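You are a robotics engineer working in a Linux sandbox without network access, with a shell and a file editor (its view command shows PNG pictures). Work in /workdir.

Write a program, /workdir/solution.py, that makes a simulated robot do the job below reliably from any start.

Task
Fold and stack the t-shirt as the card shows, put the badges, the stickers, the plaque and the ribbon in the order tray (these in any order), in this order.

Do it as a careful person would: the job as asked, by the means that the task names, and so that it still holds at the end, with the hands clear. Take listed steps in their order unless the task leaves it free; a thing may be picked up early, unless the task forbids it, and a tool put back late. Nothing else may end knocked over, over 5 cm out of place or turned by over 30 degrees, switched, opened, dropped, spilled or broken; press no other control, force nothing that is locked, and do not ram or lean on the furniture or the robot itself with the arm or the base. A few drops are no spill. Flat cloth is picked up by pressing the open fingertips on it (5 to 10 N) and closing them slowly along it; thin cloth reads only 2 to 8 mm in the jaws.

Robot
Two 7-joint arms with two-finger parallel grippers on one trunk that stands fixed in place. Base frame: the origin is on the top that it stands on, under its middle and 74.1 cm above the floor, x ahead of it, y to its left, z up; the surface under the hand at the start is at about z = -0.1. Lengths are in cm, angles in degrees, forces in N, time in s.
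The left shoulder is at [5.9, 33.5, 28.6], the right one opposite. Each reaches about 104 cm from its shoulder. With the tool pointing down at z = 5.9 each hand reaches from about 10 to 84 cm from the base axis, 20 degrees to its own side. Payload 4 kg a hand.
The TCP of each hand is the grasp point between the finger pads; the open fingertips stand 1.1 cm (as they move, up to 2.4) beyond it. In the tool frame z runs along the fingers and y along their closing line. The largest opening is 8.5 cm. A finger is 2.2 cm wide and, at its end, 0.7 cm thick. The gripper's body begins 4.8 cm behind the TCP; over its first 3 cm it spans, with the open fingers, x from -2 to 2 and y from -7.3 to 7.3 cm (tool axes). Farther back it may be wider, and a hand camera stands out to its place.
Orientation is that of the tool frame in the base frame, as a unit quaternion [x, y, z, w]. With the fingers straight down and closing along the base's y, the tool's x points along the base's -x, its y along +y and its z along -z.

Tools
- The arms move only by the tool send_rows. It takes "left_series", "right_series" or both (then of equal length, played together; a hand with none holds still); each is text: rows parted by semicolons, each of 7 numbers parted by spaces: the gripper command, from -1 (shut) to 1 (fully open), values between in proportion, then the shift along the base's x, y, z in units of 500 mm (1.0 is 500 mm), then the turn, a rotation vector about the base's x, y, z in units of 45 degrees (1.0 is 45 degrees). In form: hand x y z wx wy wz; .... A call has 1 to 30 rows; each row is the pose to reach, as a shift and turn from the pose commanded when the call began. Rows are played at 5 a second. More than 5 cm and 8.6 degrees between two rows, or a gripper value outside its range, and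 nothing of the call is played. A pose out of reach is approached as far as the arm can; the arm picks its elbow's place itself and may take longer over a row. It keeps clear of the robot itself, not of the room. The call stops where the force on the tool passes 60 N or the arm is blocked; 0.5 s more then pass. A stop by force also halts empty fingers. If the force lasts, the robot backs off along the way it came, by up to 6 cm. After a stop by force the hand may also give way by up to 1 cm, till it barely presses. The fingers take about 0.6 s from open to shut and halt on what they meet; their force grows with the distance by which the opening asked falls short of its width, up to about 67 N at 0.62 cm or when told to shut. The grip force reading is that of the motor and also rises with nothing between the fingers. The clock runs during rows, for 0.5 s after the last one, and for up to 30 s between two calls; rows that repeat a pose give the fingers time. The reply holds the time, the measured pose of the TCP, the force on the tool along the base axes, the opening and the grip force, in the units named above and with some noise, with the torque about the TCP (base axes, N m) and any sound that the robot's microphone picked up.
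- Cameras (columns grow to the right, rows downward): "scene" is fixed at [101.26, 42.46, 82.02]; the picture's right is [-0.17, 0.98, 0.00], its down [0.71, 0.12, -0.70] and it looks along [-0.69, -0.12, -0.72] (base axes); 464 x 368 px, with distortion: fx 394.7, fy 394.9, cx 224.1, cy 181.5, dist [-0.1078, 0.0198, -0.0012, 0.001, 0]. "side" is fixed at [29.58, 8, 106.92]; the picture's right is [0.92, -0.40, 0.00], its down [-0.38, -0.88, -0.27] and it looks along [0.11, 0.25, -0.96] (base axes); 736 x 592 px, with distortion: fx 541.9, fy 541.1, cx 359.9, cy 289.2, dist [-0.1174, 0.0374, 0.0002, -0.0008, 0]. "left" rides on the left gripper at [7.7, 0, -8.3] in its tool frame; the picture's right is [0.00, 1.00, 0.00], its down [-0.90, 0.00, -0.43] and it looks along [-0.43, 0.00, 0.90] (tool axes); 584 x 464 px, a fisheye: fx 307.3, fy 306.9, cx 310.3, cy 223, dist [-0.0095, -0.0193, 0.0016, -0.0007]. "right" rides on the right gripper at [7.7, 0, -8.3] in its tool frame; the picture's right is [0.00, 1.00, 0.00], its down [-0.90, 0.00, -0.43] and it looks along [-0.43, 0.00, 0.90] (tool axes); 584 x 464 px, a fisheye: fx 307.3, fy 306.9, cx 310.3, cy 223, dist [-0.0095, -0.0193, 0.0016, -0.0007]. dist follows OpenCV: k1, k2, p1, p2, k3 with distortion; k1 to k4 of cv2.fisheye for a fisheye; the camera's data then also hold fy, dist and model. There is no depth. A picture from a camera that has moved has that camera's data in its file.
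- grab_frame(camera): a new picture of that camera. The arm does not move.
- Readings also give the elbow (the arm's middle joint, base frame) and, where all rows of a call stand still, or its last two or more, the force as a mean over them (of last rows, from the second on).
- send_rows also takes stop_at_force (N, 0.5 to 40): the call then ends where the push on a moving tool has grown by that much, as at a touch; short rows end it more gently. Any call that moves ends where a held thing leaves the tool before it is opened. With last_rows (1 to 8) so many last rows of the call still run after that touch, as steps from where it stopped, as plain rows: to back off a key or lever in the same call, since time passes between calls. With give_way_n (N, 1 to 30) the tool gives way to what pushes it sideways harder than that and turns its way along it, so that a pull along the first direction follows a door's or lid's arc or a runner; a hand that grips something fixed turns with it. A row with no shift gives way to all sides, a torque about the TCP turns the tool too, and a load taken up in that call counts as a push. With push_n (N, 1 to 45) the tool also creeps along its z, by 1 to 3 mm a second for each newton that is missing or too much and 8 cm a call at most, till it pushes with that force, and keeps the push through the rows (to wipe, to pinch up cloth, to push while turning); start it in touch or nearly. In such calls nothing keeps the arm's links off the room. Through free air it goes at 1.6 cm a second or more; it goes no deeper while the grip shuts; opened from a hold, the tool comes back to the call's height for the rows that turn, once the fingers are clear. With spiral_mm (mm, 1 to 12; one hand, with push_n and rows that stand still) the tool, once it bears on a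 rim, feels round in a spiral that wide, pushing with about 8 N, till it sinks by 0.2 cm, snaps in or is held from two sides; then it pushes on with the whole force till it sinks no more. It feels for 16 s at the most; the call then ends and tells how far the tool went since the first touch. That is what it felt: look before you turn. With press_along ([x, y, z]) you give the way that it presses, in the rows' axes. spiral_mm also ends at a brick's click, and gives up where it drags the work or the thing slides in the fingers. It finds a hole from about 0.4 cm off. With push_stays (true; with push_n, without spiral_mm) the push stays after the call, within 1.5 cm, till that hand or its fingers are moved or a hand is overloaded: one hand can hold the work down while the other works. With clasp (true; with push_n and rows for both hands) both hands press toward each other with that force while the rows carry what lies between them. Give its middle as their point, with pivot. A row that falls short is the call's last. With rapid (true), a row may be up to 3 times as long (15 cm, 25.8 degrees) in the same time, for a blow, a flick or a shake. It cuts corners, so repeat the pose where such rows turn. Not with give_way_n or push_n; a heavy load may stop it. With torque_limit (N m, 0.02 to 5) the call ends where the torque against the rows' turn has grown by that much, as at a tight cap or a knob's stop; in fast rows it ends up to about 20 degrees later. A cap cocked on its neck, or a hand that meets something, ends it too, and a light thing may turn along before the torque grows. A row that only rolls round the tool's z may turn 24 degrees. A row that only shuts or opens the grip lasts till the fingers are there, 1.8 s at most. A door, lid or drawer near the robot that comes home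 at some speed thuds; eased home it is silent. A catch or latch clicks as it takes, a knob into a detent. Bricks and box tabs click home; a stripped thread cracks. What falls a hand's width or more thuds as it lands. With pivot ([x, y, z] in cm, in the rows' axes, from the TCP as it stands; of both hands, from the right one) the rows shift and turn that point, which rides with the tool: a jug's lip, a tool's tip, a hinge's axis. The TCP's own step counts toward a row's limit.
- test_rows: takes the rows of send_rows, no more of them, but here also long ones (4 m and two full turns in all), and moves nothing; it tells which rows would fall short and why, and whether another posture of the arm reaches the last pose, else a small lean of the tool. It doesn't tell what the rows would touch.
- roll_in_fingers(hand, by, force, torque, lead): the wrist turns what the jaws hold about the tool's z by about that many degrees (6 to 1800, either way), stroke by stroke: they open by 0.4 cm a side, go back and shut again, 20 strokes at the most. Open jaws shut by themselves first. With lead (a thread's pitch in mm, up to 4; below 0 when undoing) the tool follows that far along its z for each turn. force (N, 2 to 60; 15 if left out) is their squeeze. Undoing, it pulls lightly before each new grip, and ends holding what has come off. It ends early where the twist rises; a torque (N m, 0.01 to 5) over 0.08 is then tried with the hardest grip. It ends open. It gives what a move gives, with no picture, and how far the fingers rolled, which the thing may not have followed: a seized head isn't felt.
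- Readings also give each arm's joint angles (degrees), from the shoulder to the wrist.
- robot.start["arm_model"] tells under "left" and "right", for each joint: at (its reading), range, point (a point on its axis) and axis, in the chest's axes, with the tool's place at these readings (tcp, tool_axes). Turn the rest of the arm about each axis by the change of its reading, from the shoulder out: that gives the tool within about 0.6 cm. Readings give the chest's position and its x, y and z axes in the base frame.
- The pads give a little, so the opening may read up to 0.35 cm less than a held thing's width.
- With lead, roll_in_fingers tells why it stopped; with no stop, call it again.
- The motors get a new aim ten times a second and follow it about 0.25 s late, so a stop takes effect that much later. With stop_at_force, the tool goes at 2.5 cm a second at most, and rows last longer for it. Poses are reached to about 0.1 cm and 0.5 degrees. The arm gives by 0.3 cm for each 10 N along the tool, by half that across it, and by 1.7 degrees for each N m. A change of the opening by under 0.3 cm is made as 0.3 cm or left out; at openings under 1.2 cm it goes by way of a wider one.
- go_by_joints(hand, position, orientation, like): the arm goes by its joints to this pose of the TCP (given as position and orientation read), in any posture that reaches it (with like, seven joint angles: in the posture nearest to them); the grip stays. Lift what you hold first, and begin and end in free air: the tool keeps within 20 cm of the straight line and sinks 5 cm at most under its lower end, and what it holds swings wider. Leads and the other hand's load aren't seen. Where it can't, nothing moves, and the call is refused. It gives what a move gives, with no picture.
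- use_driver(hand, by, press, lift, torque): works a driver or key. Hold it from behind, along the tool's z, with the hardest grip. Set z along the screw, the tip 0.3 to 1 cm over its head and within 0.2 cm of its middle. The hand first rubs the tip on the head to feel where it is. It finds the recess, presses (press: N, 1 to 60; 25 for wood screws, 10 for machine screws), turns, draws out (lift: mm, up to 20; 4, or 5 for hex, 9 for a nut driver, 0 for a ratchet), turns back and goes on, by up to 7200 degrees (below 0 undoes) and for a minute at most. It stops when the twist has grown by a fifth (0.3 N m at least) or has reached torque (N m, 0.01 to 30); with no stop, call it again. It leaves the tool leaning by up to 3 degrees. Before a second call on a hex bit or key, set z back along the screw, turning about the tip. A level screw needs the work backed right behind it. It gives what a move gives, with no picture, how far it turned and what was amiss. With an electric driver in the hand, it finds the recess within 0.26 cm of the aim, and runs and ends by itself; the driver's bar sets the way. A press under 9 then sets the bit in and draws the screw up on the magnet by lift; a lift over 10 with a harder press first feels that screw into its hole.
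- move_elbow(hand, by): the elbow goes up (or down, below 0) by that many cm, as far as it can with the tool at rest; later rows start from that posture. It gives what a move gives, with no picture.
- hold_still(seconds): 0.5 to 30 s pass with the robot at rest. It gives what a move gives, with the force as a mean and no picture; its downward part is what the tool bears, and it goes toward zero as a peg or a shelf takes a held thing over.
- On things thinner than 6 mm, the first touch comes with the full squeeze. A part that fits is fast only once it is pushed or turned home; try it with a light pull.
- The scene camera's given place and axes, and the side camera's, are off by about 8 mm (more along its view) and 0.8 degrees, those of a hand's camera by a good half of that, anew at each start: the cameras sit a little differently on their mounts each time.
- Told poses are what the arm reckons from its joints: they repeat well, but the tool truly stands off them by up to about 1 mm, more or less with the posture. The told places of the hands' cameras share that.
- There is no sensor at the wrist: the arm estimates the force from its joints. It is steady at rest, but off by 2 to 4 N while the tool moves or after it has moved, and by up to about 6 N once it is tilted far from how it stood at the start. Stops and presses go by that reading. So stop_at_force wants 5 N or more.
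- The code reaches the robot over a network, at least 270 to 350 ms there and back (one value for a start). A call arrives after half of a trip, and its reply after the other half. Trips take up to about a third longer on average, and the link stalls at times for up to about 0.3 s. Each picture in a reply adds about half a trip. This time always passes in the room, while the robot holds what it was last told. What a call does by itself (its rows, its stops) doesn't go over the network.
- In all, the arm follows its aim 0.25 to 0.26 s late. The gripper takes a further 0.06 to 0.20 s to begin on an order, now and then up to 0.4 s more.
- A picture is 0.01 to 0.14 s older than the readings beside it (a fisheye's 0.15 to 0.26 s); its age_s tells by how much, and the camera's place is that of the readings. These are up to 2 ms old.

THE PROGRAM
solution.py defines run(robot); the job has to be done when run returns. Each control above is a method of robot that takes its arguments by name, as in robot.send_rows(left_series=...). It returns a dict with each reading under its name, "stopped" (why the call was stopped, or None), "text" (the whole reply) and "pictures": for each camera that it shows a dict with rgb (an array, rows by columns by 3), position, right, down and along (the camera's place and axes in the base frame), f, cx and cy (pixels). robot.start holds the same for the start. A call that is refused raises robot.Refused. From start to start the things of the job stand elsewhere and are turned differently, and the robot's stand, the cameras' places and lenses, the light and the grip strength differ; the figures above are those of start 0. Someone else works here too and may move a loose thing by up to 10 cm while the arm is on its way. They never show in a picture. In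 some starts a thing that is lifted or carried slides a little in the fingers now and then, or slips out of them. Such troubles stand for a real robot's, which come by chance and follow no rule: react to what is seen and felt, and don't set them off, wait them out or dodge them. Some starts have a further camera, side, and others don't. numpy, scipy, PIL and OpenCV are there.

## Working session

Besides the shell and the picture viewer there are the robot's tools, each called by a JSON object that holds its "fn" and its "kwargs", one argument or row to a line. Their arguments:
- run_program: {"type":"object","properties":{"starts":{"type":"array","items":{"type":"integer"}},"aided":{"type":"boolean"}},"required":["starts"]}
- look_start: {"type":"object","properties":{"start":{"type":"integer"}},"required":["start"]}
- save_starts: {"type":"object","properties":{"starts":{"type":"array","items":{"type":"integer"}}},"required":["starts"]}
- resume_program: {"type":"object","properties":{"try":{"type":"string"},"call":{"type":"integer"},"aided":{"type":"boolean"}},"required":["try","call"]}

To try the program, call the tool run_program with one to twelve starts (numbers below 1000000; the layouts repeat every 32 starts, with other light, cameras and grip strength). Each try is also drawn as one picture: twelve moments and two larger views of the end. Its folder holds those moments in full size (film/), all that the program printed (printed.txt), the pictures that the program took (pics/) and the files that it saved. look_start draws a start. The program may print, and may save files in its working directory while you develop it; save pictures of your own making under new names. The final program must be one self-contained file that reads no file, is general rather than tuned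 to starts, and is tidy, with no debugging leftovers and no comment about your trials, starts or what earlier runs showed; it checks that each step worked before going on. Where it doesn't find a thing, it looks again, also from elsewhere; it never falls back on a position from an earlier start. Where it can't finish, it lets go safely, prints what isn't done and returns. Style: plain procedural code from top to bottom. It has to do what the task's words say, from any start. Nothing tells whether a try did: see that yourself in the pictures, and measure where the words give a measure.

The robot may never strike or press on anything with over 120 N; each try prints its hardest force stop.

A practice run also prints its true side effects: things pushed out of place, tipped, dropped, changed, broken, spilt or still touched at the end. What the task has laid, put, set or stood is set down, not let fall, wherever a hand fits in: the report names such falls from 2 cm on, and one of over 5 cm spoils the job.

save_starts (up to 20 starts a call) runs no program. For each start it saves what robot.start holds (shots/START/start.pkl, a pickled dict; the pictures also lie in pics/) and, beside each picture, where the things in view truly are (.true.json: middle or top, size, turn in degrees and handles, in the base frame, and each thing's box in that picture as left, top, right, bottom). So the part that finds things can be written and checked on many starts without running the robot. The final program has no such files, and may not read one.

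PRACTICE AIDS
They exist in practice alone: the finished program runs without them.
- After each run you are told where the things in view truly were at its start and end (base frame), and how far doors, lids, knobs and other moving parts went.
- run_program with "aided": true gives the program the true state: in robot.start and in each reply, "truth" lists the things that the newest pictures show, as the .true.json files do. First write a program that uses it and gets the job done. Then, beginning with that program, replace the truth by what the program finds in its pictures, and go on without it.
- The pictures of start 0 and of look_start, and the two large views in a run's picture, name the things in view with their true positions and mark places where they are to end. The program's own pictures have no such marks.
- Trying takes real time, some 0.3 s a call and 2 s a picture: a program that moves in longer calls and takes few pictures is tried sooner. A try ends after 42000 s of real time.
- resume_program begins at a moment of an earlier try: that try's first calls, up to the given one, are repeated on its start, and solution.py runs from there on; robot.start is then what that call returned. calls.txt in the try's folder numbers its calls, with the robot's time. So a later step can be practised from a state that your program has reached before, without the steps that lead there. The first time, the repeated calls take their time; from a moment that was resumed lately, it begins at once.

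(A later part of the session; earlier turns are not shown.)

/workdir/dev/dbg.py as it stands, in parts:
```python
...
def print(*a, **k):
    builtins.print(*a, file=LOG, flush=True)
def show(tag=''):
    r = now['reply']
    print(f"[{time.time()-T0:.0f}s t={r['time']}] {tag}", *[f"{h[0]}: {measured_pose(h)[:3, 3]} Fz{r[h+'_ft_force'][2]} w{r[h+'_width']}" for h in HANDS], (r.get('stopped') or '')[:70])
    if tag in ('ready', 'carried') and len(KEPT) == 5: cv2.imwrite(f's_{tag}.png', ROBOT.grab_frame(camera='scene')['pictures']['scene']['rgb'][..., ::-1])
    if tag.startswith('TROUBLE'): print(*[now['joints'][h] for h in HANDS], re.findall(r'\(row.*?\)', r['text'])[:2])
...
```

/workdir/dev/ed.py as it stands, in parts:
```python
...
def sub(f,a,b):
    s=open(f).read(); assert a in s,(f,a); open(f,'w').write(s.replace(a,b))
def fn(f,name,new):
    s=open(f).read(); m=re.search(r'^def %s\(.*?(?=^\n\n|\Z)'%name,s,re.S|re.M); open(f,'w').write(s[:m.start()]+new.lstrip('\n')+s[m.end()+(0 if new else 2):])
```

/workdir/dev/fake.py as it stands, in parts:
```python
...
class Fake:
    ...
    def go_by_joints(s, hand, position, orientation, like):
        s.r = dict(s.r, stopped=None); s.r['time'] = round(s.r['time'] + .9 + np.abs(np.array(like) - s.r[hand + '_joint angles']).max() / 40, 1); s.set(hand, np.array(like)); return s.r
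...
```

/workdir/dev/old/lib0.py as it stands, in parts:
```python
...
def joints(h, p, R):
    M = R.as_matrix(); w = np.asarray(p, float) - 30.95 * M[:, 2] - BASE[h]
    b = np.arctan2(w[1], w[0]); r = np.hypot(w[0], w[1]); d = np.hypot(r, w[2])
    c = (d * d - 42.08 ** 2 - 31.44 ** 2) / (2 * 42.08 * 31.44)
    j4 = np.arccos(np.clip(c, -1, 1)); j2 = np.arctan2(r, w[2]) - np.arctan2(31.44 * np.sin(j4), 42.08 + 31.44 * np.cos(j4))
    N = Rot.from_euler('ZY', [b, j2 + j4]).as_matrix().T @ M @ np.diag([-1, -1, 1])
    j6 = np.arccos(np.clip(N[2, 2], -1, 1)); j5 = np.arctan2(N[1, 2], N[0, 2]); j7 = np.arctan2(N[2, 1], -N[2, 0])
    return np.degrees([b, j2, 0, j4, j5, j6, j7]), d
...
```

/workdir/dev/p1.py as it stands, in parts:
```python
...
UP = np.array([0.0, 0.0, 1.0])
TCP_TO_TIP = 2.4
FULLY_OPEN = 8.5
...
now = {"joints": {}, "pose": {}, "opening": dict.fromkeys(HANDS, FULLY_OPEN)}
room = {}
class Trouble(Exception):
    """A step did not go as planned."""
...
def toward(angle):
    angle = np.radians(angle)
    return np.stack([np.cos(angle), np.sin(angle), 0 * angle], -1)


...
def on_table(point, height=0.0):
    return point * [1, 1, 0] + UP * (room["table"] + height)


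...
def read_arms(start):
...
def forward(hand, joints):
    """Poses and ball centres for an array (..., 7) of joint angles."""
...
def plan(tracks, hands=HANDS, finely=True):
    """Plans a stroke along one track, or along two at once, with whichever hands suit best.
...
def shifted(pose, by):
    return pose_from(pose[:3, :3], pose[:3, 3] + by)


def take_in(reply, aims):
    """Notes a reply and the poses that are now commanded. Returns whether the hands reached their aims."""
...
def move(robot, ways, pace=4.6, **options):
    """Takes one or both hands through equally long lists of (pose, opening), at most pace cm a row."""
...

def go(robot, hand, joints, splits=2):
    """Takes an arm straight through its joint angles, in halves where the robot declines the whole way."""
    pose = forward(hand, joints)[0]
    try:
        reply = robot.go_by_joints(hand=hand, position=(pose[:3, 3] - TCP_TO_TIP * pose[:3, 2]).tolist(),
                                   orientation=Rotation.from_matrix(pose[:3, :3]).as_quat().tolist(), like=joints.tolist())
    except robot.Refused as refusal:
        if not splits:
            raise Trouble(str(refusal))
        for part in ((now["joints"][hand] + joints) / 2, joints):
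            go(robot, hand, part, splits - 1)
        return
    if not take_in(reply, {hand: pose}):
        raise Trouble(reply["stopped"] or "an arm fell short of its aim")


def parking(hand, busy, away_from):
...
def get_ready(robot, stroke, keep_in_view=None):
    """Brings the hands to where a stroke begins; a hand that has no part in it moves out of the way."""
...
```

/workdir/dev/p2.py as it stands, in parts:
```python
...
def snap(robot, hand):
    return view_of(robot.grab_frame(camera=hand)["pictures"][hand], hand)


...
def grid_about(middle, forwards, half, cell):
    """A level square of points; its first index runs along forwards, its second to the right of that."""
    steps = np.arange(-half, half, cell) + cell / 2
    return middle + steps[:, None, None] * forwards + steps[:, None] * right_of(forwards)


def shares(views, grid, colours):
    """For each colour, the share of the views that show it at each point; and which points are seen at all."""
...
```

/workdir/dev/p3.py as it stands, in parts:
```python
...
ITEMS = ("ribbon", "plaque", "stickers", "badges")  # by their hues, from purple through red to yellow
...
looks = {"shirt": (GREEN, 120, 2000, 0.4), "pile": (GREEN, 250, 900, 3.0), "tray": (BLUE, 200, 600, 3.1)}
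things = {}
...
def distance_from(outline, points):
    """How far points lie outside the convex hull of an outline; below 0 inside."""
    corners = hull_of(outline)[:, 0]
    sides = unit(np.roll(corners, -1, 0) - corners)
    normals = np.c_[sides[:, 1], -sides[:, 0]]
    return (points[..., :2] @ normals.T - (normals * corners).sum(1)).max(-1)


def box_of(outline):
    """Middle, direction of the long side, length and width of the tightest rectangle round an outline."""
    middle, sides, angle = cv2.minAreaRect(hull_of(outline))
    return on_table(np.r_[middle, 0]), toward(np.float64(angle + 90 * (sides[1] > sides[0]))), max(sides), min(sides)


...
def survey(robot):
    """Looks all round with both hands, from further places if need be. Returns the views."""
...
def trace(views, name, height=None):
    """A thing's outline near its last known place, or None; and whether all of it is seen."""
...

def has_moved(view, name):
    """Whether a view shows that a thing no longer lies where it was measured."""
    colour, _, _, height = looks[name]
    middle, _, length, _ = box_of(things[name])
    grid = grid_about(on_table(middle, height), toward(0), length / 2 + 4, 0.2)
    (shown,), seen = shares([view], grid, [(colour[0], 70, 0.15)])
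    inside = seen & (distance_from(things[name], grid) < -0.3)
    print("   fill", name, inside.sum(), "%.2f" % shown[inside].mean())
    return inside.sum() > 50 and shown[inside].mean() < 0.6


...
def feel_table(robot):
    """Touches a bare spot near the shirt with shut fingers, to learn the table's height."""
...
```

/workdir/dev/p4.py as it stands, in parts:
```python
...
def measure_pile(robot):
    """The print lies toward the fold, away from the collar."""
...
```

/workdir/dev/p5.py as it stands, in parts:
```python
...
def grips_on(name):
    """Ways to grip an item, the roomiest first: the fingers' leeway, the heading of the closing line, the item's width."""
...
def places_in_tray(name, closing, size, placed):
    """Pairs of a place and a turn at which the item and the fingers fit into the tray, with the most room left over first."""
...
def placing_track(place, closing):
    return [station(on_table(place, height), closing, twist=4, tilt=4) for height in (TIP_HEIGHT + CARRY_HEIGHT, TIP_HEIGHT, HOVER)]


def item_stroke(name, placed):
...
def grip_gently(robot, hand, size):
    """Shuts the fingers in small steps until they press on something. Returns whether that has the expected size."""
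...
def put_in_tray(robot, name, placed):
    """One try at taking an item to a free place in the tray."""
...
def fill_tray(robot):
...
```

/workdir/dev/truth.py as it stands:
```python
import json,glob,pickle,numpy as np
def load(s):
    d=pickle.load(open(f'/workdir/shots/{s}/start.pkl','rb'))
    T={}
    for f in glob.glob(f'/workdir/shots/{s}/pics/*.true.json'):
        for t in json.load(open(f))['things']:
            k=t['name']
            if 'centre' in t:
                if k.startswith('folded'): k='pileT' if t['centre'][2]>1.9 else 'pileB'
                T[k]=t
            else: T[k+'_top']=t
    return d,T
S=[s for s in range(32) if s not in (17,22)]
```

View /workdir/dev/a.png

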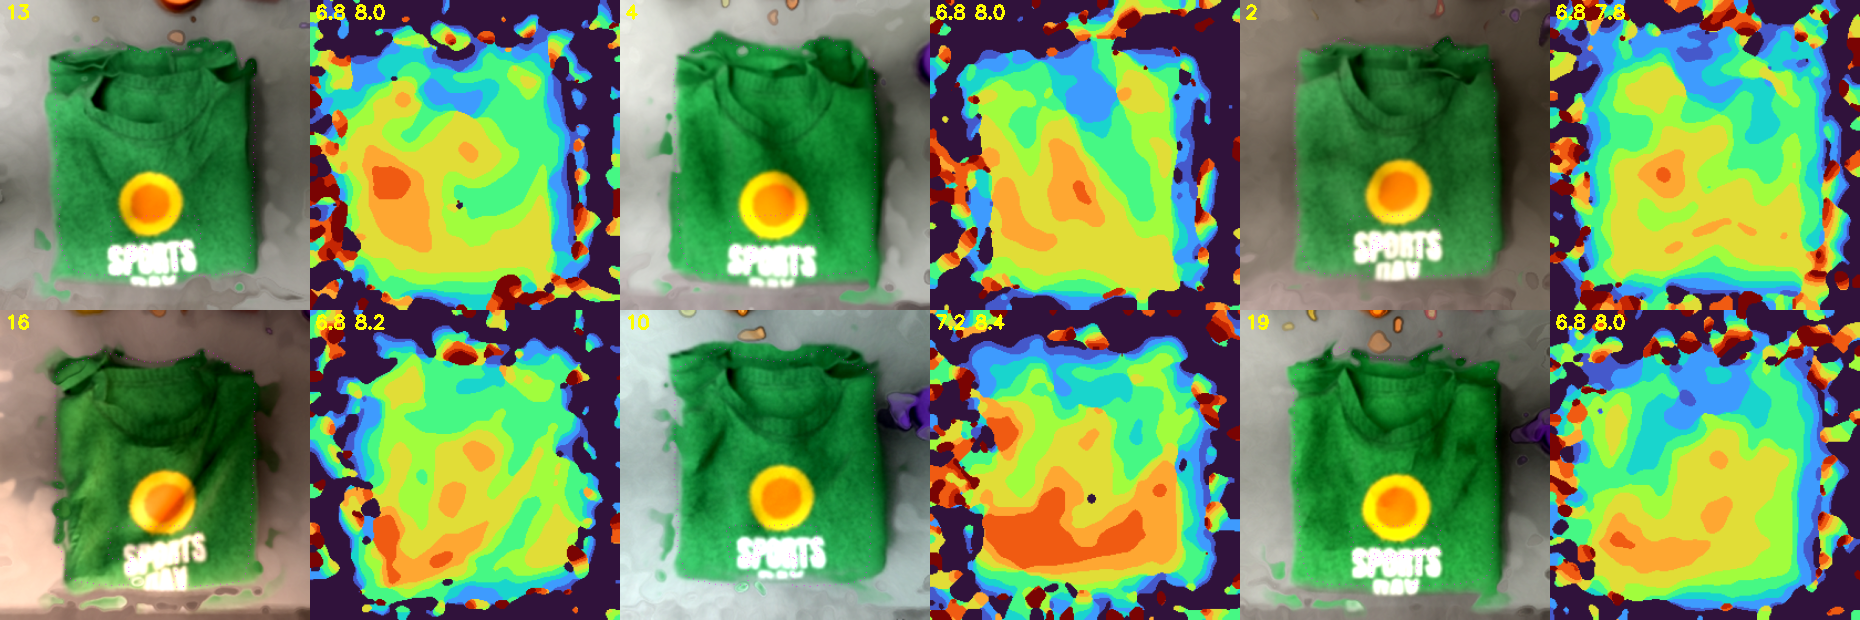

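```bash
cd /workdir/dev; cat p5.py fake.py; grep -h '^place' ../runs/021_start{1,14,20,8,26}/log.txt; tail -16 ../runs/021_start14/log.txt | cut -c1-150;  tail -9 ../runs/021_start20/log.txt | cut -c1-150
```

```text
# ---------------------------------------------------------------- the order tray

TIP_HEIGHT = 0.7
CARRY_HEIGHT = 4.7


def finger_points(middle, closing, opening):
    """Points that cover both fingers, seen from above."""
    across, along = np.meshgrid([-1.1, 0, 1.1], np.outer([-1, 1], opening / 2 + np.array([0, 1.3])).ravel())
    return middle + along.reshape(-1, 1) * toward(closing) + across.reshape(-1, 1) * toward(closing + 90)


def grips_on(name):
    """Ways to grip an item, the roomiest first: the fingers' leeway, the heading of the closing line, the item's width."""
    middle, lengthwise, length, width = box_of(things[name])
    is_round = area_of(things[name]) < 0.86 * length * width and length < 1.25 * width
    grips = []
    for turn in range(0, 180, 15) if is_round else (90, 0):
        closing = heading(lengthwise) + turn
        size = np.ptp(things[name] @ toward(closing))
        fingers = finger_points(middle, closing, size + 1)
        leeway = min(distance_from(things[n], fingers).min() for n in things if n != name)
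        if size < FULLY_OPEN - 0.9:
            grips.append((min(leeway, 1.5 if is_round or turn else 0.1), closing, size))
    return sorted(grips, reverse=True)


def places_in_tray(name, closing, size, placed):
    """Pairs of a place and a turn at which the item and the fingers fit into the tray, with the most room left over first."""
    middle, lengthwise, length, width = box_of(things["tray"])
    lengthwise = lengthwise * np.sign(lengthwise @ (middle - room["card"].mean(0)))
    centre = box_of(things[name])[0]
    shape = np.r_[things[name][::6], finger_points(centre, closing, size + 0.4), [centre]] - centre
    spots = grid_about(middle, lengthwise, length / 2, 0.5).reshape(-1, 3)
    options = []
    for quarter in range(4):
        turn = wrap(heading(lengthwise) + 90 * quarter - closing)
        covered = spots[:, None] + Rotation.from_euler("z", turn, degrees=True).apply(shape)
        leeway = np.min([-distance_from(things["tray"], covered) - 0.5] + [distance_from(things[n], covered) for n in placed], (0, 2))
        offsets = covered - middle
        costs = 20 * np.maximum(1.2 - leeway, 0) ** 2 - (offsets @ lengthwise).min(1) - 0.3 * (offsets @ right_of(lengthwise)).min(1)
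        options.append((costs.min() + abs(turn) / 100, spots[np.argmin(costs)], turn))
    return sorted(options, key=lambda option: option[0])


def placing_track(place, closing):
    return [station(on_table(place, height), closing, twist=4, tilt=4) for height in (TIP_HEIGHT + CARRY_HEIGHT, TIP_HEIGHT, HOVER)]


def item_stroke(name, placed):
    middle, options = box_of(things[name])[0], []
    for leeway, closing, size in grips_on(name)[:4]:
        for cost, place, turn in places_in_tray(name, closing, size, placed)[:3]:
            stroke = plan([placing_track(middle, closing)[::-1] + placing_track(place, closing + turn)])
            stroke.update(size=size, opening=min(size + 1 + 2 * np.clip(leeway, 0, 0.6), FULLY_OPEN), turn=turn, place=place)
            options.append((stroke["cost"] + cost - 8 * leeway, stroke))
    if not options:
        raise Trouble(f"the {name} cannot be gripped")
    return min(options, key=lambda option: option[0])[1]


def grip_gently(robot, hand, size):
    """Shuts the fingers in small steps until they press on something. Returns whether that has the expected size."""
    for opening in np.arange(size + 0.3, max(size - 2, 1.2), -0.32):
        move(robot, {hand: [(now["pose"][hand], opening)] * 2})
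        print("   grip %.2f" % opening, now["reply"][hand + "_width"], now["reply"][hand + "_gripper_force"])
        if now["reply"][hand + "_gripper_force"] > 15:
            return now["reply"][hand + "_width"] < size + 0.9
    return False


def let_go_and_rise(robot, hand):
    pose, loose = now["pose"][hand], min(max(now["reply"][hand + "_width"] + 0.9, 2), FULLY_OPEN)
    rise = max(room["table"] + HOVER - pose[2, 3], 1) * UP
    move(robot, {hand: [(pose, loose)] * 3 + [(shifted(pose, rise / 3), loose), (shifted(pose, rise), loose)]}, pace=[1, 1, 1, 2, 4])


def put_in_tray(robot, name, placed):
    """One try at taking an item to a free place in the tray."""
    stroke, middle = item_stroke(name, placed), box_of(things[name])[0]
    (hand, poses), = stroke["poses"].items()
    _, down, lifted, over, set_down, _ = stroke["marks"]
    print(name, hand, "cost %.1f" % stroke["cost"], middle, np.array(box_of(things[name])[2:] + (stroke["size"], stroke["opening"], stroke["turn"])), stroke["place"])
    get_ready(robot, stroke)
    move(robot, {hand: [(shifted(poses[down], 4.5 * UP), FULLY_OPEN)]})
    if has_moved(snap(robot, hand), name):
        raise Trouble(f"the {name} has been moved")
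    move(robot, {hand: [(shifted(poses[down], 4.5 * UP), stroke["opening"])]})
    move(robot, {hand: [(shifted(poses[down], -0.3 * UP), stroke["opening"])]}, stop_at_force=10)
    if now["reply"]["stopped"] or not grip_gently(robot, hand, stroke["size"]):
        raise Trouble(f"the fingers missed the {name}")
    grip = now["opening"][hand]
    move(robot, {hand: [(pose, grip) for pose in poses[lifted:over + 1]]}, pace=2.5)
    if has_moved(snap(robot, hand), "tray"):
        move(robot, {hand: [(pose, grip) for pose in poses[over:lifted - 1:-1]]}, pace=2.5)
        set_down = down
    else:
        things[name] = stroke["place"] + Rotation.from_euler("z", stroke["turn"], degrees=True).apply(things[name] - middle)
    move(robot, {hand: [(shifted(poses[set_down], -0.5 * UP), grip)]}, pace=0.35, stop_at_force=6)
    show("down")
    let_go_and_rise(robot, hand)


def in_tray(name):
    return distance_from(things["tray"], things[name]).max() < 0.3


def fill_tray(robot):
    for name in ITEMS:
        look_at(robot, name, HOVER + 3)
    for _ in range(3 * len(ITEMS)):
        views = look_at(robot, "tray", 24, TWO_SIDES)
        placed = [name for name in ITEMS if in_tray(name)]
        if len(placed) == len(ITEMS):
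            keep("tray", views, box_of(things["tray"])[0] - 22 * room["back"], room["back"])
            return
        name = max((n for n in ITEMS[::-1] if n not in placed), key=lambda n: min(grips_on(n)[0][0], 0.6))
        try:
            put_in_tray(robot, name, placed)
        except Trouble as trouble:
            print("Trying again:", trouble)
            for hand in HANDS:
                let_go_and_rise(robot, hand)
        look_at(robot, name, HOVER + 3)
    raise Trouble("not all things would go into the tray")
import sys, numpy as np
from truth import load
from scipy.spatial.transform import Rotation as R
class Fake:
    """Kinematic stand-in with min-norm IK."""
    class Refused(Exception): pass
    def __init__(s, n, g, truth=None):
        d, T = load(n); s.start = d; s.r = dict(d); d['truth'] = list(T.values()); s.truth = truth; s.n = 0; s.g = g; s.worst = 0
    def set(s, h, q):
        M = s.g['forward'](h, q)[0]
        s.r[h + '_joint angles'] = q.tolist(); s.r[h + '_position'] = M[:3, 3] - 2.4 * M[:3, 2]; s.r[h + '_orientation'] = R.from_matrix(M[:3, :3]).as_quat()
    def ik(s, h, q, p, rot):
        lo, hi = s.g['arms'][h]['range']
        for i in range(12):
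            M = s.g['forward'](h, q + .01 * np.eye(8, 7, -1))[0]
            e = np.c_[(p - M[:, :3, 3] + 2.4 * M[:, :3, 2]) / 100, (rot * R.from_matrix(M[:, :3, :3]).inv()).as_rotvec()]
            if np.abs(e[0]).max() < 2e-4: return q, True
            J = (e[0] - e[1:]).T / np.radians(.01)
            q = np.clip(q + np.degrees(J.T @ np.linalg.solve(J @ J.T + 1e-4 * np.eye(6), e[0])), lo, hi)
        return q, np.abs(e[0]).max() < 3e-3
    def send_rows(s, **k):
        s.r = dict(s.r, stopped=None); Q2 = {}
        for h in ('left', 'right'):
            q = np.array(s.r[h + '_joint angles']); Q2[h] = q[None]
            if h + '_series' in k:
                a = np.array([r.split() for r in k[h + '_series'].split(';')], float); assert len(a) <= 30
                P = np.r_[np.zeros((1, 3)), a[:, 1:4] * 50]; Q = R.from_rotvec(np.r_[np.zeros((1, 3)), a[:, 4:] * 45], degrees=True)
                assert np.linalg.norm(np.diff(P, axis=0), axis=1).max() < 5, 'step'
                assert np.degrees((Q[1:] * Q[:-1].inv()).magnitude()).max() < 8.6, 'turn'
                p0, r0 = np.array(s.r[h + '_position']), R.from_quat(s.r[h + '_orientation']); qs = []; ok = True
                for i in range(1, len(P)):
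                    if 'stop_at_force' in k and (p0 + P[i])[2] < 2.4: ok = False; s.r['stopped'] = 'touch'
                    if ok: q, ok = s.ik(h, q, p0 + P[i], Q[i] * r0)
                    qs.append(q)
                s.set(h, q); Q2[h] = np.array(qs)
                s.r[h + '_width'] = max(.4, round((a[-1, 0] + 1) * 4.25, 2))
        l, r = np.broadcast_arrays(Q2['left'], Q2['right'])
        G = s.g
        for h, a_, b_ in (('left', l, r), ('right', r, l)):
            B = G['forward'](h, a_)[1]; N = G['nearest'](B, G['forward'](G['other'](h), b_)[1]); c = G['closeness'](B, N); i, j = np.unravel_index(c.argmax(), c.shape)
            if c.max() > s.worst: s.worst = c.max(); s.why = f"{h[0]} row {i}/{len(c)} ball {j} tip {G['forward'](h, a_[i])[0][:3, 3]} obs {N[i, j, :4] if N[i, j, 3] < 99 else N[i, j, :3] / 1e5} q{a_[i].round()}"
        s.r['time'] = round(s.r['time'] + len(a) * .2 + .8, 1)
        return s.r
    def go_by_joints(s, hand, position, orientation, like):
        s.r = dict(s.r, stopped=None); s.r['time'] = round(s.r['time'] + .9 + np.abs(np.array(like) - s.r[hand + '_joint angles']).max() / 40, 1); s.set(hand, np.array(like)); return s.r
    def grab_frame(s, camera):
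        return dict(s.start, truth=s.truth(s) if s.truth else s.start['truth'])
place 20.7 [ 7.9 -3.   0. ] 270.0 [6.9 1.1 5.8 1.1 8.  1.6 3.2] 61
place 1.2 [33.4 -2.5  0. ] 180.0 [1.9 0.  1.1 0.1] 39
place 27.2 [ 4.5 -4.6 -0. ] 280.0 [14.5  9.   4.3  1.2  7.3  0.5  4.9] 57
place 2.3 [13.2 -4.7 -0. ] 270.0 [2.1 0.  1.1 1.1] 51
place 15.4 [17.2 19.2 -0.5] 240.0 [19.2  8.1  1.8  0.4  2.1  0.7  2.4] 103
place 1.0 [ 20.7 -21.5  -0.5] 10.0 [1.4 0.  0.5 0.5] 29
place 43.6 [15.4 -4.6 -0.3] 260.0 [ 7.5  0.3 28.9  1.2  7.1  2.6  3.4] 135
place 1.8 [34.7 -6.8 -0.3] 170.0 [2.2 0.1 1.2 0.5] 52
place 19.0 [ 6.8  1.9 -0.7] 250.0 [12.2  6.   1.5  3.8  0.   4.8  2.9] 128
place 2.0 [34.7 21.3 -0.7] 90.0 [1.6 0.  1.5 0.5] 59
[1310s t=273.6] carried l: [ 4.3 -9.3  0.7] Fz0.8 w0.25 r: [ 32.3 -20.8   0.8] Fz6.7 w0.29 
     go right 2 by 6 in 1.9 s, off 6.1
[1417s t=326.9] side 4 views l: [17.9 23.2 41.6] Fz-1.2 w8.47 r: [ 26.1 -11.2  37.9] Fz0.8 w8.51 
    truth {'centre': [24.9, -14.7, 0.6], 'corners': [[-0.4, -12.3, 0.7], [34.3, -34.3, 0.3], [45.2, -10.4, 1.1], [14.0, 7.6, 1.3]], 'top_z': 3.2, 'own
stroke cost 0.1 {'left': 0, 'right': 1} [1. 1. 1. 0. 0. 1. 1. 1. 1. 2.] [1. 0. 0. 0. 0. 1. 1. 2. 3. 1.]
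[1479s t=348.8] pinched l: [40.9 -5.7  1.1] Fz-0.6 w0.44 r: [13.6  5.2  1.1] Fz-1.2 w0.29 
[1524s t=350.5] ready l: [39.6 -7.8  4.9] Fz-0.2 w0.44 r: [13.   4.2  2.4] Fz0.3 w0.29 
[1620s t=354.2] carried l: [ 29.5 -23.    0.8] Fz1.7 w0.44 r: [ 8.5 -2.3  0.7] Fz2.5 w0.29 
[1725s t=405.0] side 4 views l: [ 22.5 -16.2  38. ] Fz0.6 w8.51 r: [-10.6 -13.5  35.8] Fz0.7 w8.51 
    truth {'centre': [23.4, -16.8, 0.7], 'corners': [[-0.5, -12.4, 0.7], [34.5, -34.2, 0.3], [44.2, -19.9, 0.7], [8.3, 2.3, 0.4]], 'top_z': 3.8, 'own_
stroke cost 5.1 {'left': 0, 'right': 1} [ 6.  0.  0.  4. 16. 13.  6.  4.  7. 14.] [ 4. 16. 16.  4. 15.  8.  2.  2.  2.  5.]
     go right 2 by 33 in 2.7 s, off 6.4
     go left 1 by 33 in 3.1 s, off 11.6
     go left 0 by 17 in 2.4 s, off 3.0
[1750s t=436.1] TROUBLE it found no way there; nothing moved l: [ -6.9 -18.9  72. ] Fz-0.8 w3.55 r: [ 7.8  0.7 14. ] Fz1.5 w3.48 
[ 91.2   4.7   0.3  44.8 -21.3  78.7 -15.5] [ 70.8  16.4 -15.2 118.2   0.9  46.1 -29.3] []
[2011s t=407.9] ready l: [25.4 14.9  9.6] Fz0.8 w0.36 r: [12.6 10.4  9.3] Fz-0.2 w0.32 
[2094s t=413.0] carried l: [ 34.6 -17.    0.9] Fz-0.1 w0.36 r: [ 21.5 -20.7   1.1] Fz1.7 w0.32 
[2147s t=436.4] hem 4 views l: [23.5 24.4 22.7] Fz0.0 w8.52 r: [ 26.  -11.4  24.5] Fz-0.4 w8.52 
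    truth {'centre': [25.9, -11.0, 0.8], 'corners': [[21.4, -23.8, 1.4], [37.5, -18.2, -0.1], [32.1, 0.7, 1.0], [14.3, -5.4, 1.2]], 'top_z': 3.4, 'own
packet [22.6 -1.2 -0.5] -71.68409047486318 22.42859635917342 20.158983821617
stroke cost 1.8 {'left': 0, 'right': 1} [ 4.  6. 17.  7.  2. 17. 58. 55. 45. 44. 43. 40. 44.] [ 5.  6. 17.  7.  8.  2.  8.  9. 21. 41. 44. 41. 32.]
     go left 1 by 3 in 1.5 s, off 0.3
[2158s t=449.3] TROUBLE it found no way there; nothing moved l: [ 14.7 -17.   21.2] Fz-1.9 w6.52 r: [ 26.  -11.3  24.5] Fz-0.5 w6.52 
[80.7 26.   3.1 86.3 -3.9 62.3 52.1] [  43.6    0.9   -1.3  113.1   -2.1   65.8 -105.6] []
```

```bash
cd /workdir/dev; python - <<'E'
from ed import *
fn('p1.py','go','''def go(robot, hand, joints, splits=2):
    """Takes an arm straight through its joint angles. Where the robot declines that: in halves, and at last by rows."""
    pose = forward(hand, joints)[0]
    try:
        reply = robot.go_by_joints(hand=hand, position=(pose[:3, 3] - TCP_TO_TIP * pose[:3, 2]).tolist(),
                                   orientation=Rotation.from_matrix(pose[:3, :3]).as_quat().tolist(), like=joints.tolist())
    except robot.Refused:
        if splits:
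            for part in ((now["joints"][hand] + joints) / 2, joints):
                go(robot, hand, part, splits - 1)
        else:
            move(robot, {hand: [(step, now["opening"][hand]) for step in forward(hand, np.linspace(now["joints"][hand], joints, 5))[0][1:]]})
        return
    if not take_in(reply, {hand: pose}):
        raise Trouble(reply["stopped"] or "an arm fell short of its aim")
''')
fn('p3.py','has_moved','''def has_moved(view, name):
    """Whether a view shows that a thing no longer lies where it was measured."""
    middle, _, length, _ = box_of(things[name])
    grid = grid_about(on_table(middle, looks[name][3]), toward(0), length / 2 + 4, 0.2)
    (shown,), seen = shares([view], grid, [(looks[name][0][0], 70 if name in ITEMS else 180, 0.15)])
    inside = seen & (distance_from(things[name], grid) < -0.3)
    print("   fill", name, inside.sum(), "%.2f" % shown[inside].mean())
    return inside.sum() > 50 and shown[inside].mean() < 0.6
''')
fn('p5.py','item_stroke','''def item_stroke(name, placed):
    """An item that stands beside the pile is first taken past it."""
    middle, options = box_of(things[name])[0], []
    past = middle + room["back"] * max(((things["pile"] - middle) @ room["back"]).max() + 3, 0)
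    for leeway, closing, size in grips_on(name)[:4]:
        for cost, place, turn in places_in_tray(name, closing, size, placed)[:3]:
            stroke = plan([placing_track(middle, closing)[::-1] + placing_track(past, closing)[:1] + placing_track(place, closing + turn)])
            stroke.update(size=size, opening=min(size + 1 + 2 * np.clip(leeway, 0, 0.6), FULLY_OPEN), turn=turn, place=place)
            options.append((stroke["cost"] + cost - 8 * leeway, stroke))
    if not options:
        raise Trouble(f"the {name} cannot be gripped")
    return min(options, key=lambda option: option[0])[1]
''')
fn('p5.py','put_in_tray','''def put_in_tray(robot, name, placed):
    """One try at taking an item to a free place in the tray. It is put back if that place turns out not to be free."""
    stroke, middle = item_stroke(name, placed), box_of(things[name])[0]
    (hand, poses), = stroke["poses"].items()
    _, down, lifted, _, over, set_down, _ = stroke["marks"]
    print(name, hand, "cost %.1f" % stroke["cost"], middle, np.array(box_of(things[name])[2:] + (stroke["size"], stroke["opening"], stroke["turn"])), stroke["place"])
    get_ready(robot, stroke)
    move(robot, {hand: [(shifted(poses[down], 4.5 * UP), stroke["opening"])]})
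    if has_moved(snap(robot, hand), name):
        raise Trouble(f"the {name} has been moved")
    move(robot, {hand: [(shifted(poses[down], -0.3 * UP), stroke["opening"])]}, stop_at_force=10)
    if now["reply"]["stopped"] or not grip_gently(robot, hand, stroke["size"]):
        raise Trouble(f"the fingers missed the {name}")
    way = [(pose, now["opening"][hand]) for pose in poses[lifted:over + 1]]
    move(robot, {hand: way}, pace=2.5)
    if not has_moved(snap(robot, hand), "tray") and lower(robot, hand, poses[set_down]):
        things[name] = stroke["place"] + Rotation.from_euler("z", stroke["turn"], degrees=True).apply(things[name] - middle)
    else:
        move(robot, {hand: way[::-1]}, pace=2.5)
        lower(robot, hand, poses[down])
    show("down")
    let_go_and_rise(robot, hand)
''')
sub('p5.py','def let_go_and_rise','''def lower(robot, hand, pose):
    """Lowers a held item until it bears on something. Returns whether it came down as far as the pose."""
    move(robot, {hand: [(shifted(pose, -0.5 * UP), now["opening"][hand])]}, pace=0.35, stop_at_force=6)
    return now["pose"][hand][2, 3] < pose[2, 3] + 1.6


def let_go_and_rise''')
sub('p5.py','''    move(robot, {hand: [(shifted(poses[down], 4.5 * UP), stroke["opening"])]})
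    if has_moved(snap(robot, hand), name):
        raise Trouble(f"the {name} has been moved")
''','''    move(robot, {hand: [(shifted(poses[down], 7.5 * UP), FULLY_OPEN)]})
    if has_moved(snap(robot, hand), name):
        raise Trouble(f"the {name} has been moved")
    move(robot, {hand: [(shifted(poses[down], height * UP), stroke["opening"]) for height in (7.5, 7.5, 6, 4)]})
''')
E
cat > e16.py <<'E'
def run2(robot):
    read_arms(robot.start); take_in(robot.start, {})
    views = survey(robot); show('surveyed %d' % len(views))
    feel_table(robot)
    things["shirt"] = trace(views, "shirt")[0]
    pile = measure_pile(robot)
    pickle.dump((dict(things), dict(room), pile), open('scene.pkl', 'wb')); print(pile)
    fill_tray(robot)
E
bash mk.sh p1.py p2.py p3.py p4.py p5.py dbg.py e16.py
```

```text
(no output)
```

{"fn": "run_program", "kwargs": {
  "starts": [3,5,6,7,11,12,15,23,24,27,29,31],
  "aided": true
}}

```text
start 3: the program ran to its end; ended at 351 s after 171 calls; force stops 0; side effects: none; picture: runs/022_start3/film.png
truly, at the start (base frame, cm): green t-shirt middle [30.7, -11.9, 2.2], its own corners (two of the hem, then the upper outer ends) [[24.0, -16.1, -0.8], [29.9, -11.9, -0.8], [39.8, -18.1, -0.8], [22.1, -7.8, -0.8]], the middle of its top edge [39.1, -9.8, -0.4], 21% lying open; badges middle [41.3, -27.1, 0.5], turned 34.0 degrees; order tray top [63.5, -24.3, -0.5], turned -81.0 degrees; stickers middle [49.1, -33.9, 0.6], turned -31.0 degrees; plaque middle [49.4, -43.1, 0.0], turned 49.0 degrees; ribbon middle [46.5, -56.6, 0.4], turned -19.0 degrees; folded green t-shirt middle [31.0, -50.5, 2.1]; folded green t-shirt middle [30.9, -49.6, 0.1]
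truly, at the end (base frame, cm): green t-shirt middle [30.7, -11.9, 2.2], its own corners (two of the hem, then the upper outer ends) [[24.0, -16.1, -0.8], [29.9, -11.9, -0.8], [39.8, -18.1, -0.8], [22.1, -7.8, -0.8]], the middle of its top edge [39.1, -9.8, -0.4], 21% lying open; badges middle [62.1, -30.3, 0.8], turned 99.0 degrees; order tray top [63.5, -24.3, -0.5], turned -81.0 degrees; stickers middle [68.1, -28.8, 1.0], turned -70.0 degrees; plaque middle [60.4, -22.5, 0.4], turned 100.0 degrees; ribbon middle [65.8, -21.6, 0.8], turned -39.0 degrees; order tray middle [63.5, -24.3, 0.5], turned -81.0 degrees

start 5: the program ran to its end; ended at 332 s after 173 calls; force stops 0; side effects: badge box broken; picture: runs/022_start5/film.png
truly, at the start (base frame, cm): green t-shirt middle [29.4, -12.2, 2.9], its own corners (two of the hem, then the upper outer ends) [[23.9, -18.0, -0.1], [28.6, -12.4, -0.1], [39.7, -16.0, -0.1], [20.1, -10.4, -0.1]], the middle of its top edge [37.0, -8.1, 0.3], 20% lying open; badges middle [41.5, -31.2, 1.2], turned 153.0 degrees; order tray top [64.1, -31.4, 0.1], turned -44.0 degrees; stickers middle [45.6, -38.9, 1.4], turned -37.0 degrees; plaque middle [51.0, -44.6, 0.7], turned 4.0 degrees; ribbon middle [48.8, -56.7, 1.0], turned -144.0 degrees; folded green t-shirt middle [31.0, -50.7, 2.7]; folded green t-shirt middle [31.0, -49.9, 0.7]; order tray middle [64.1, -31.4, 1.2], turned -44.0 degrees
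truly, at the end (base frame, cm): green t-shirt middle [29.4, -12.2, 2.9], its own corners (two of the hem, then the upper outer ends) [[23.9, -18.0, -0.1], [28.6, -12.4, -0.1], [39.7, -16.0, -0.1], [20.1, -10.4, -0.1]], the middle of its top edge [37.0, -8.1, 0.3], 20% lying open; badges middle [66.3, -36.8, 1.6], turned 135.0 degrees; order tray top [64.1, -31.4, 0.1], turned -44.0 degrees; stickers middle [69.8, -32.6, 1.8], turned -67.0 degrees; plaque middle [60.6, -31.7, 1.1], turned -45.0 degrees; ribbon middle [64.5, -27.9, 1.4], turned -84.0 degrees; order tray middle [64.1, -31.4, 1.2], turned -44.0 degrees; folded green t-shirt middle [31.0, -50.7, 2.7]

start 6: the program ran to its end; ended at 331 s after 170 calls; force stops 0; side effects: none; picture: runs/022_start6/film.png
truly, at the start (base frame, cm): green t-shirt middle [29.8, -18.4, 2.9], its own corners (two of the hem, then the upper outer ends) [[25.1, -24.9, -0.1], [29.1, -18.7, -0.1], [40.5, -20.8, -0.2], [20.3, -17.8, -0.2]], the middle of its top edge [36.8, -13.4, 0.3], 21% lying open; badges middle [38.9, -35.9, 1.2], turned 31.0 degrees; order tray top [60.3, -35.5, 0.1], turned -52.0 degrees; stickers middle [44.0, -42.2, 1.4], turned 25.0 degrees; plaque middle [51.9, -47.9, 0.8], turned 136.0 degrees; ribbon middle [57.5, -56.4, 1.0], turned 39.0 degrees; folded green t-shirt middle [32.8, -55.8, 2.7]; folded green t-shirt middle [32.8, -54.9, 0.7]; order tray middle [60.3, -35.5, 1.1], turned -52.0 degrees
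truly, at the end (base frame, cm): green t-shirt middle [29.8, -18.4, 2.9], its own corners (two of the hem, then the upper outer ends) [[25.1, -24.9, -0.1], [29.1, -18.7, -0.1], [40.5, -20.8, -0.2], [20.3, -17.8, -0.2]], the middle of its top edge [36.8, -13.4, 0.3], 21% lying open; badges middle [60.6, -42.0, 1.6], turned 38.0 degrees; order tray top [60.3, -35.5, 0.1], turned -52.0 degrees; stickers middle [65.9, -37.1, 1.8], turned 0.0 degrees; plaque middle [56.9, -36.5, 1.2], turned 129.0 degrees; ribbon middle [62.1, -32.3, 1.3], turned 32.0 degrees; order tray middle [60.3, -35.5, 1.1], turned -52.0 degrees; folded green t-shirt middle [32.8, -55.8, 2.7]; folded green t-shirt middle [32.8, -54.9, 0.7]

start 7: the program ran to its end; ended at 333 s after 168 calls; force stops 0; side effects: none; picture: runs/022_start7/film.png
truly, at the start (base frame, cm): green t-shirt middle [25.5, -11.7, 2.9], its own corners (two of the hem, then the upper outer ends) [[20.2, -17.5, -0.1], [24.8, -11.9, -0.1], [35.9, -15.2, -0.2], [16.2, -10.0, -0.2]], the middle of its top edge [33.1, -7.4, 0.2], 21% lying open; badges middle [35.8, -33.5, 1.1], turned 44.0 degrees; order tray top [52.6, -26.4, 0.1], turned -24.0 degrees; stickers middle [42.6, -39.3, 1.2], turned -34.0 degrees; plaque middle [46.1, -45.0, 0.8], turned 40.0 degrees; ribbon middle [44.5, -58.1, 1.0], turned 173.0 degrees; folded green t-shirt middle [29.3, -52.4, 2.7]; folded green t-shirt middle [29.3, -51.5, 0.7]; order tray middle [52.6, -26.4, 1.1], turned -24.0 degrees
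truly, at the end (base frame, cm): green t-shirt middle [25.5, -11.7, 2.9], its own corners (two of the hem, then the upper outer ends) [[20.2, -17.5, -0.1], [24.8, -11.9, -0.1], [35.9, -15.2, -0.2], [16.2, -10.0, -0.2]], the middle of its top edge [33.1, -7.4, 0.2], 21% lying open; badges middle [56.6, -30.8, 1.5], turned -23.0 degrees; order tray top [52.6, -26.4, 0.1], turned -24.0 degrees; stickers middle [59.1, -25.4, 1.6], turned -95.0 degrees; plaque middle [49.1, -28.0, 1.1], turned 67.0 degrees; ribbon middle [52.2, -22.5, 1.4], turned 165.0 degrees; order tray middle [52.6, -26.4, 1.1], turned -24.0 degrees; folded green t-shirt middle [29.3, -52.4, 2.7]; folded green t-shirt middle [29.3, -51.5, 0.7]

start 11: the program ran to its end; ended at 334 s after 171 calls; force stops 0; side effects: none; picture: runs/022_start11/film.png
truly, at the start (base frame, cm): green t-shirt middle [29.7, -10.0, 3.2], its own corners (two of the hem, then the upper outer ends) [[22.7, -13.8, 0.1], [28.9, -10.0, 0.1], [38.3, -16.9, 0.1], [21.5, -5.4, 0.1]], the middle of its top edge [38.2, -8.6, 0.5], 20% lying open; badges middle [31.2, -39.1, 1.4], turned 3.0 degrees; order tray top [49.3, -44.0, 0.4], turned -87.0 degrees; stickers middle [35.2, -47.8, 1.5], turned -79.0 degrees; plaque middle [33.4, -57.1, 1.0], turned -25.0 degrees; ribbon middle [23.8, -64.1, 1.3], turned -82.0 degrees; order tray middle [49.3, -44.0, 1.4], turned -87.0 degrees; folded green t-shirt middle [13.1, -50.8, 3.0]; folded green t-shirt middle [13.5, -50.1, 1.0]
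truly, at the end (base frame, cm): green t-shirt middle [29.7, -10.0, 3.2], its own corners (two of the hem, then the upper outer ends) [[22.7, -13.8, 0.1], [28.9, -10.0, 0.1], [38.3, -16.9, 0.1], [21.5, -5.4, 0.1]], the middle of its top edge [38.2, -8.6, 0.5], 20% lying open; badges middle [46.3, -50.1, 1.8], turned 4.0 degrees; order tray top [49.3, -44.0, 0.4], turned -87.0 degrees; stickers middle [53.8, -49.7, 1.9], turned -61.0 degrees; plaque middle [45.9, -42.7, 1.3], turned 3.0 degrees; ribbon middle [53.0, -42.2, 1.7], turned -93.0 degrees; order tray middle [49.3, -44.0, 1.4], turned -87.0 degrees; folded green t-shirt middle [13.1, -50.8, 3.0]; folded green t-shirt middle [13.5, -50.1, 1.0]

start 12: the program ran to its end; ended at 351 s after 171 calls; force stops 0; side effects: none; picture: runs/022_start12/film.png
truly, at the start (base frame, cm): green t-shirt middle [22.8, -1.8, 3.1], its own corners (two of the hem, then the upper outer ends) [[19.9, -9.1, 0.0], [22.2, -2.2, 0.0], [33.8, -1.5, 0.0], [13.5, -3.5, 0.0]], the middle of its top edge [28.4, 4.9, 0.4], 21% lying open; badges middle [38.5, -28.8, 1.3], turned 27.0 degrees; order tray top [62.2, -22.7, 0.3], turned -27.0 degrees; stickers middle [45.2, -32.1, 1.4], turned -40.0 degrees; plaque middle [49.6, -40.9, 0.8], turned 48.0 degrees; ribbon middle [54.4, -46.5, 1.2], turned -69.0 degrees; folded green t-shirt middle [34.2, -50.9, 2.9]; folded green t-shirt middle [34.1, -50.1, 0.9]; order tray middle [62.2, -22.7, 1.3], turned -27.0 degrees
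truly, at the end (base frame, cm): green t-shirt middle [22.8, -1.8, 3.1], its own corners (two of the hem, then the upper outer ends) [[19.9, -9.1, 0.0], [22.2, -2.2, 0.0], [33.8, -1.5, 0.0], [13.5, -3.5, 0.0]], the middle of its top edge [28.4, 4.9, 0.4], 21% lying open; badges middle [65.3, -27.7, 1.7], turned -27.0 degrees; order tray top [62.2, -22.7, 0.3], turned -27.0 degrees; stickers middle [67.6, -22.2, 1.8], turned -7.0 degrees; plaque middle [58.0, -24.5, 1.2], turned 63.0 degrees; ribbon middle [61.0, -18.6, 1.6], turned -66.0 degrees; order tray middle [62.2, -22.7, 1.3], turned -27.0 degrees

start 15: the program ran to its end; ended at 328 s after 172 calls; force stops 0; side effects: badge box broken; picture: runs/022_start15/film.png
truly, at the start (base frame, cm): green t-shirt middle [22.8, -12.8, 3.0], its own corners (two of the hem, then the upper outer ends) [[16.4, -17.4, -0.1], [22.1, -12.8, -0.1], [32.3, -18.5, -0.1], [14.1, -9.2, -0.1]], the middle of its top edge [31.1, -10.2, 0.3], 21% lying open; badges middle [46.9, -30.6, 1.2], turned -122.0 degrees; order tray top [63.1, -22.7, 0.2], turned -37.0 degrees; stickers middle [53.5, -35.5, 1.5], turned -55.0 degrees; plaque middle [60.0, -40.5, 0.8], turned 75.0 degrees; ribbon middle [62.9, -50.3, 1.1], turned 75.0 degrees; folded green t-shirt middle [43.0, -52.7, 2.8]; folded green t-shirt middle [42.9, -51.9, 0.8]; order tray middle [63.1, -22.7, 1.3], turned -37.0 degrees
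truly, at the end (base frame, cm): green t-shirt middle [22.8, -12.8, 3.0], its own corners (two of the hem, then the upper outer ends) [[16.4, -17.4, -0.1], [22.1, -12.8, -0.1], [32.3, -18.5, -0.1], [14.1, -9.2, -0.1]], the middle of its top edge [31.1, -10.2, 0.3], 21% lying open; badges middle [65.5, -28.3, 1.6], turned -127.0 degrees; order tray top [63.4, -22.6, 0.2], turned -37.0 degrees; stickers middle [69.4, -22.3, 1.9], turned -32.0 degrees; plaque middle [60.0, -24.1, 1.2], turned 53.0 degrees; ribbon middle [63.3, -17.8, 1.5], turned 83.0 degrees; order tray middle [63.4, -22.6, 1.3], turned -37.0 degrees; folded green t-shirt middle [43.0, -52.7, 2.8]; folded green t-shirt middle [42.9, -51.9, 0.8]

start 23: the program ran to its end; ended at 344 s after 171 calls; force stops 0; side effects: none; picture: runs/022_start23/film.png
truly, at the start (base frame, cm): green t-shirt middle [17.3, -16.9, 2.6], its own corners (two of the hem, then the upper outer ends) [[11.2, -22.0, -0.4], [16.5, -17.0, -0.4], [27.1, -21.9, -0.4], [8.3, -14.0, -0.4]], the middle of its top edge [25.4, -13.8, 0.0], 21% lying open; badges middle [45.8, -33.3, 1.0], turned 41.0 degrees; order tray top [64.9, -27.3, -0.2], turned -23.0 degrees; stickers middle [42.0, -41.0, 1.2], turned -42.0 degrees; plaque middle [50.9, -43.3, 0.5], turned 67.0 degrees; ribbon middle [47.5, -64.3, 0.7], turned -175.0 degrees; folded green t-shirt middle [32.7, -54.7, 2.5]; folded green t-shirt middle [32.6, -53.8, 0.5]
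truly, at the end (base frame, cm): green t-shirt middle [17.3, -16.9, 2.6], its own corners (two of the hem, then the upper outer ends) [[11.2, -22.0, -0.4], [16.5, -17.0, -0.4], [27.1, -21.9, -0.4], [8.3, -14.0, -0.4]], the middle of its top edge [25.4, -13.8, 0.0], 21% lying open; badges middle [69.2, -31.2, 1.3], turned -23.0 degrees; order tray top [65.0, -27.3, -0.2], turned -23.0 degrees; stickers middle [70.5, -25.7, 1.5], turned -20.0 degrees; plaque middle [61.3, -28.3, 0.9], turned 67.0 degrees; ribbon middle [63.8, -22.2, 1.1], turned 177.0 degrees; order tray middle [65.0, -27.3, 0.9], turned -23.0 degrees

start 24: the program ran to its end; ended at 332 s after 169 calls; force stops 0; side effects: none; picture: runs/022_start24/film.png
truly, at the start (base frame, cm): green t-shirt middle [29.7, -20.7, 2.3], its own corners (two of the hem, then the upper outer ends) [[26.8, -28.1, -0.8], [29.0, -21.2, -0.8], [40.7, -20.3, -0.8], [20.4, -22.5, -0.8]], the middle of its top edge [35.2, -14.1, -0.4], 21% lying open; badges middle [47.4, -40.3, 0.5], turned 32.0 degrees; order tray top [68.9, -36.1, -0.5], turned -45.0 degrees; stickers middle [53.8, -45.1, 0.7], turned -25.0 degrees; plaque middle [62.4, -49.2, 0.2], turned 126.0 degrees; ribbon middle [62.0, -61.0, 0.4], turned -14.0 degrees; folded green t-shirt middle [40.9, -60.1, 2.1]; folded green t-shirt middle [40.8, -59.3, 0.1]
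truly, at the end (base frame, cm): green t-shirt middle [29.7, -20.7, 2.3], its own corners (two of the hem, then the upper outer ends) [[26.8, -28.1, -0.8], [29.0, -21.2, -0.8], [40.7, -20.3, -0.8], [20.4, -22.5, -0.8]], the middle of its top edge [35.2, -14.1, -0.4], 21% lying open; badges middle [71.0, -42.2, 0.9], turned 45.0 degrees; order tray top [68.9, -36.1, -0.5], turned -45.0 degrees; stickers middle [76.0, -37.0, 1.1], turned -10.0 degrees; plaque middle [65.8, -37.7, 0.5], turned 135.0 degrees; ribbon middle [71.3, -34.0, 0.8], turned -88.0 degrees; order tray middle [68.9, -36.1, 0.5], turned -45.0 degrees; folded green t-shirt middle [40.9, -60.1, 2.1]; folded green t-shirt middle [40.8, -59.3, 0.1]

start 27: the program ran to its end; ended at 343 s after 174 calls; force stops 0; side effects: badge box broken; picture: runs/022_start27/film.png
truly, at the start (base frame, cm): green t-shirt middle [24.2, -7.6, 2.5], its own corners (two of the hem, then the upper outer ends) [[21.9, -15.2, -0.5], [23.6, -8.2, -0.5], [35.2, -6.4, -0.6], [15.1, -10.2, -0.6]], the middle of its top edge [29.2, -0.5, -0.2], 20% lying open; badges middle [37.6, -33.1, 0.6], turned 47.0 degrees; order tray top [56.3, -29.2, -0.3], turned -46.0 degrees; stickers middle [44.7, -37.9, 1.0], turned -27.0 degrees; plaque middle [50.5, -44.1, 0.4], turned 44.0 degrees; ribbon middle [57.4, -49.4, 0.6], turned 28.0 degrees; folded green t-shirt middle [34.5, -53.5, 2.3]; folded green t-shirt middle [34.3, -52.7, 0.3]; order tray middle [56.3, -29.2, 0.9], turned -46.0 degrees
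truly, at the end (base frame, cm): green t-shirt middle [24.2, -7.6, 2.5], its own corners (two of the hem, then the upper outer ends) [[21.9, -15.2, -0.5], [23.6, -8.2, -0.5], [35.2, -6.4, -0.6], [15.1, -10.2, -0.6]], the middle of its top edge [29.2, -0.5, -0.2], 20% lying open; badges middle [57.7, -34.8, 1.1], turned 43.0 degrees; order tray top [56.3, -29.2, -0.3], turned -46.0 degrees; stickers middle [54.6, -30.1, 1.4], turned -28.0 degrees; plaque middle [55.2, -23.4, 0.8], turned 44.0 degrees; ribbon middle [62.4, -30.2, 1.1], turned 27.0 degrees; order tray middle [56.3, -29.2, 0.9], turned -46.0 degrees; folded green t-shirt middle [34.5, -53.5, 2.3]; folded green t-shirt middle [34.3, -52.7, 0.3]

start 29: the program ran to its end; ended at 340 s after 169 calls; force stops 0; side effects: none; picture: runs/022_start29/film.png
truly, at the start (base frame, cm): green t-shirt middle [23.4, -7.9, 2.5], its own corners (two of the hem, then the upper outer ends) [[19.8, -15.0, -0.5], [22.8, -8.3, -0.5], [34.4, -8.7, -0.6], [14.0, -8.7, -0.6]], the middle of its top edge [29.7, -1.9, -0.1], 21% lying open; badges middle [43.1, -33.8, 0.7], turned 52.0 degrees; order tray top [60.6, -28.6, -0.3], turned -36.0 degrees; stickers middle [48.1, -40.0, 0.8], turned -55.0 degrees; plaque middle [50.3, -46.3, 0.3], turned 48.0 degrees; ribbon middle [57.6, -49.4, 0.7], turned 180.0 degrees; folded green t-shirt middle [33.1, -55.3, 2.3]; folded green t-shirt middle [33.1, -54.4, 0.3]; order tray middle [60.6, -28.6, 0.8], turned -36.0 degrees
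truly, at the end (base frame, cm): green t-shirt middle [23.4, -7.9, 2.5], its own corners (two of the hem, then the upper outer ends) [[19.8, -15.0, -0.5], [22.8, -8.3, -0.5], [34.4, -8.7, -0.6], [14.0, -8.7, -0.6]], the middle of its top edge [29.7, -1.9, -0.1], 21% lying open; badges middle [62.6, -33.6, 1.1], turned 54.0 degrees; order tray top [60.8, -28.6, -0.3], turned -36.0 degrees; stickers middle [67.1, -28.1, 1.2], turned -132.0 degrees; plaque middle [56.3, -29.5, 0.7], turned 54.0 degrees; ribbon middle [60.4, -24.8, 1.1], turned 114.0 degrees; order tray middle [60.8, -28.6, 0.8], turned -36.0 degrees; folded green t-shirt middle [33.1, -55.3, 2.3]

start 31: the program ran to its end; ended at 326 s after 168 calls; force stops 0; side effects: none; picture: runs/022_start31/film.png
truly, at the start (base frame, cm): green t-shirt middle [31.9, -22.7, 3.0], its own corners (two of the hem, then the upper outer ends) [[27.0, -28.9, 0.0], [31.1, -23.0, 0.0], [42.5, -25.5, -0.1], [22.5, -21.7, -0.1]], the middle of its top edge [39.1, -17.9, 0.4], 21% lying open; badges middle [43.4, -36.3, 1.3], turned 75.0 degrees; order tray top [68.3, -31.4, 0.2], turned -49.0 degrees; stickers middle [55.9, -39.2, 1.4], turned -21.0 degrees; plaque middle [58.3, -47.0, 0.8], turned 43.0 degrees; ribbon middle [64.6, -52.3, 1.1], turned 14.0 degrees; folded green t-shirt middle [40.1, -57.9, 2.8]; folded green t-shirt middle [40.0, -57.0, 0.8]; order tray middle [68.3, -31.4, 1.3], turned -49.0 degrees
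truly, at the end (base frame, cm): green t-shirt middle [31.9, -22.7, 3.0], its own corners (two of the hem, then the upper outer ends) [[27.0, -28.9, 0.0], [31.1, -23.0, 0.0], [42.5, -25.5, -0.1], [22.5, -21.7, -0.1]], the middle of its top edge [39.1, -17.9, 0.4], 21% lying open; badges middle [70.7, -36.6, 1.7], turned 130.0 degrees; order tray top [68.3, -31.4, 0.2], turned -49.0 degrees; stickers middle [65.9, -30.8, 1.8], turned 21.0 degrees; plaque middle [74.0, -31.8, 1.2], turned 130.0 degrees; ribbon middle [68.4, -26.1, 1.5], turned 13.0 degrees; order tray middle [68.3, -31.4, 1.3], turned -49.0 degrees
```

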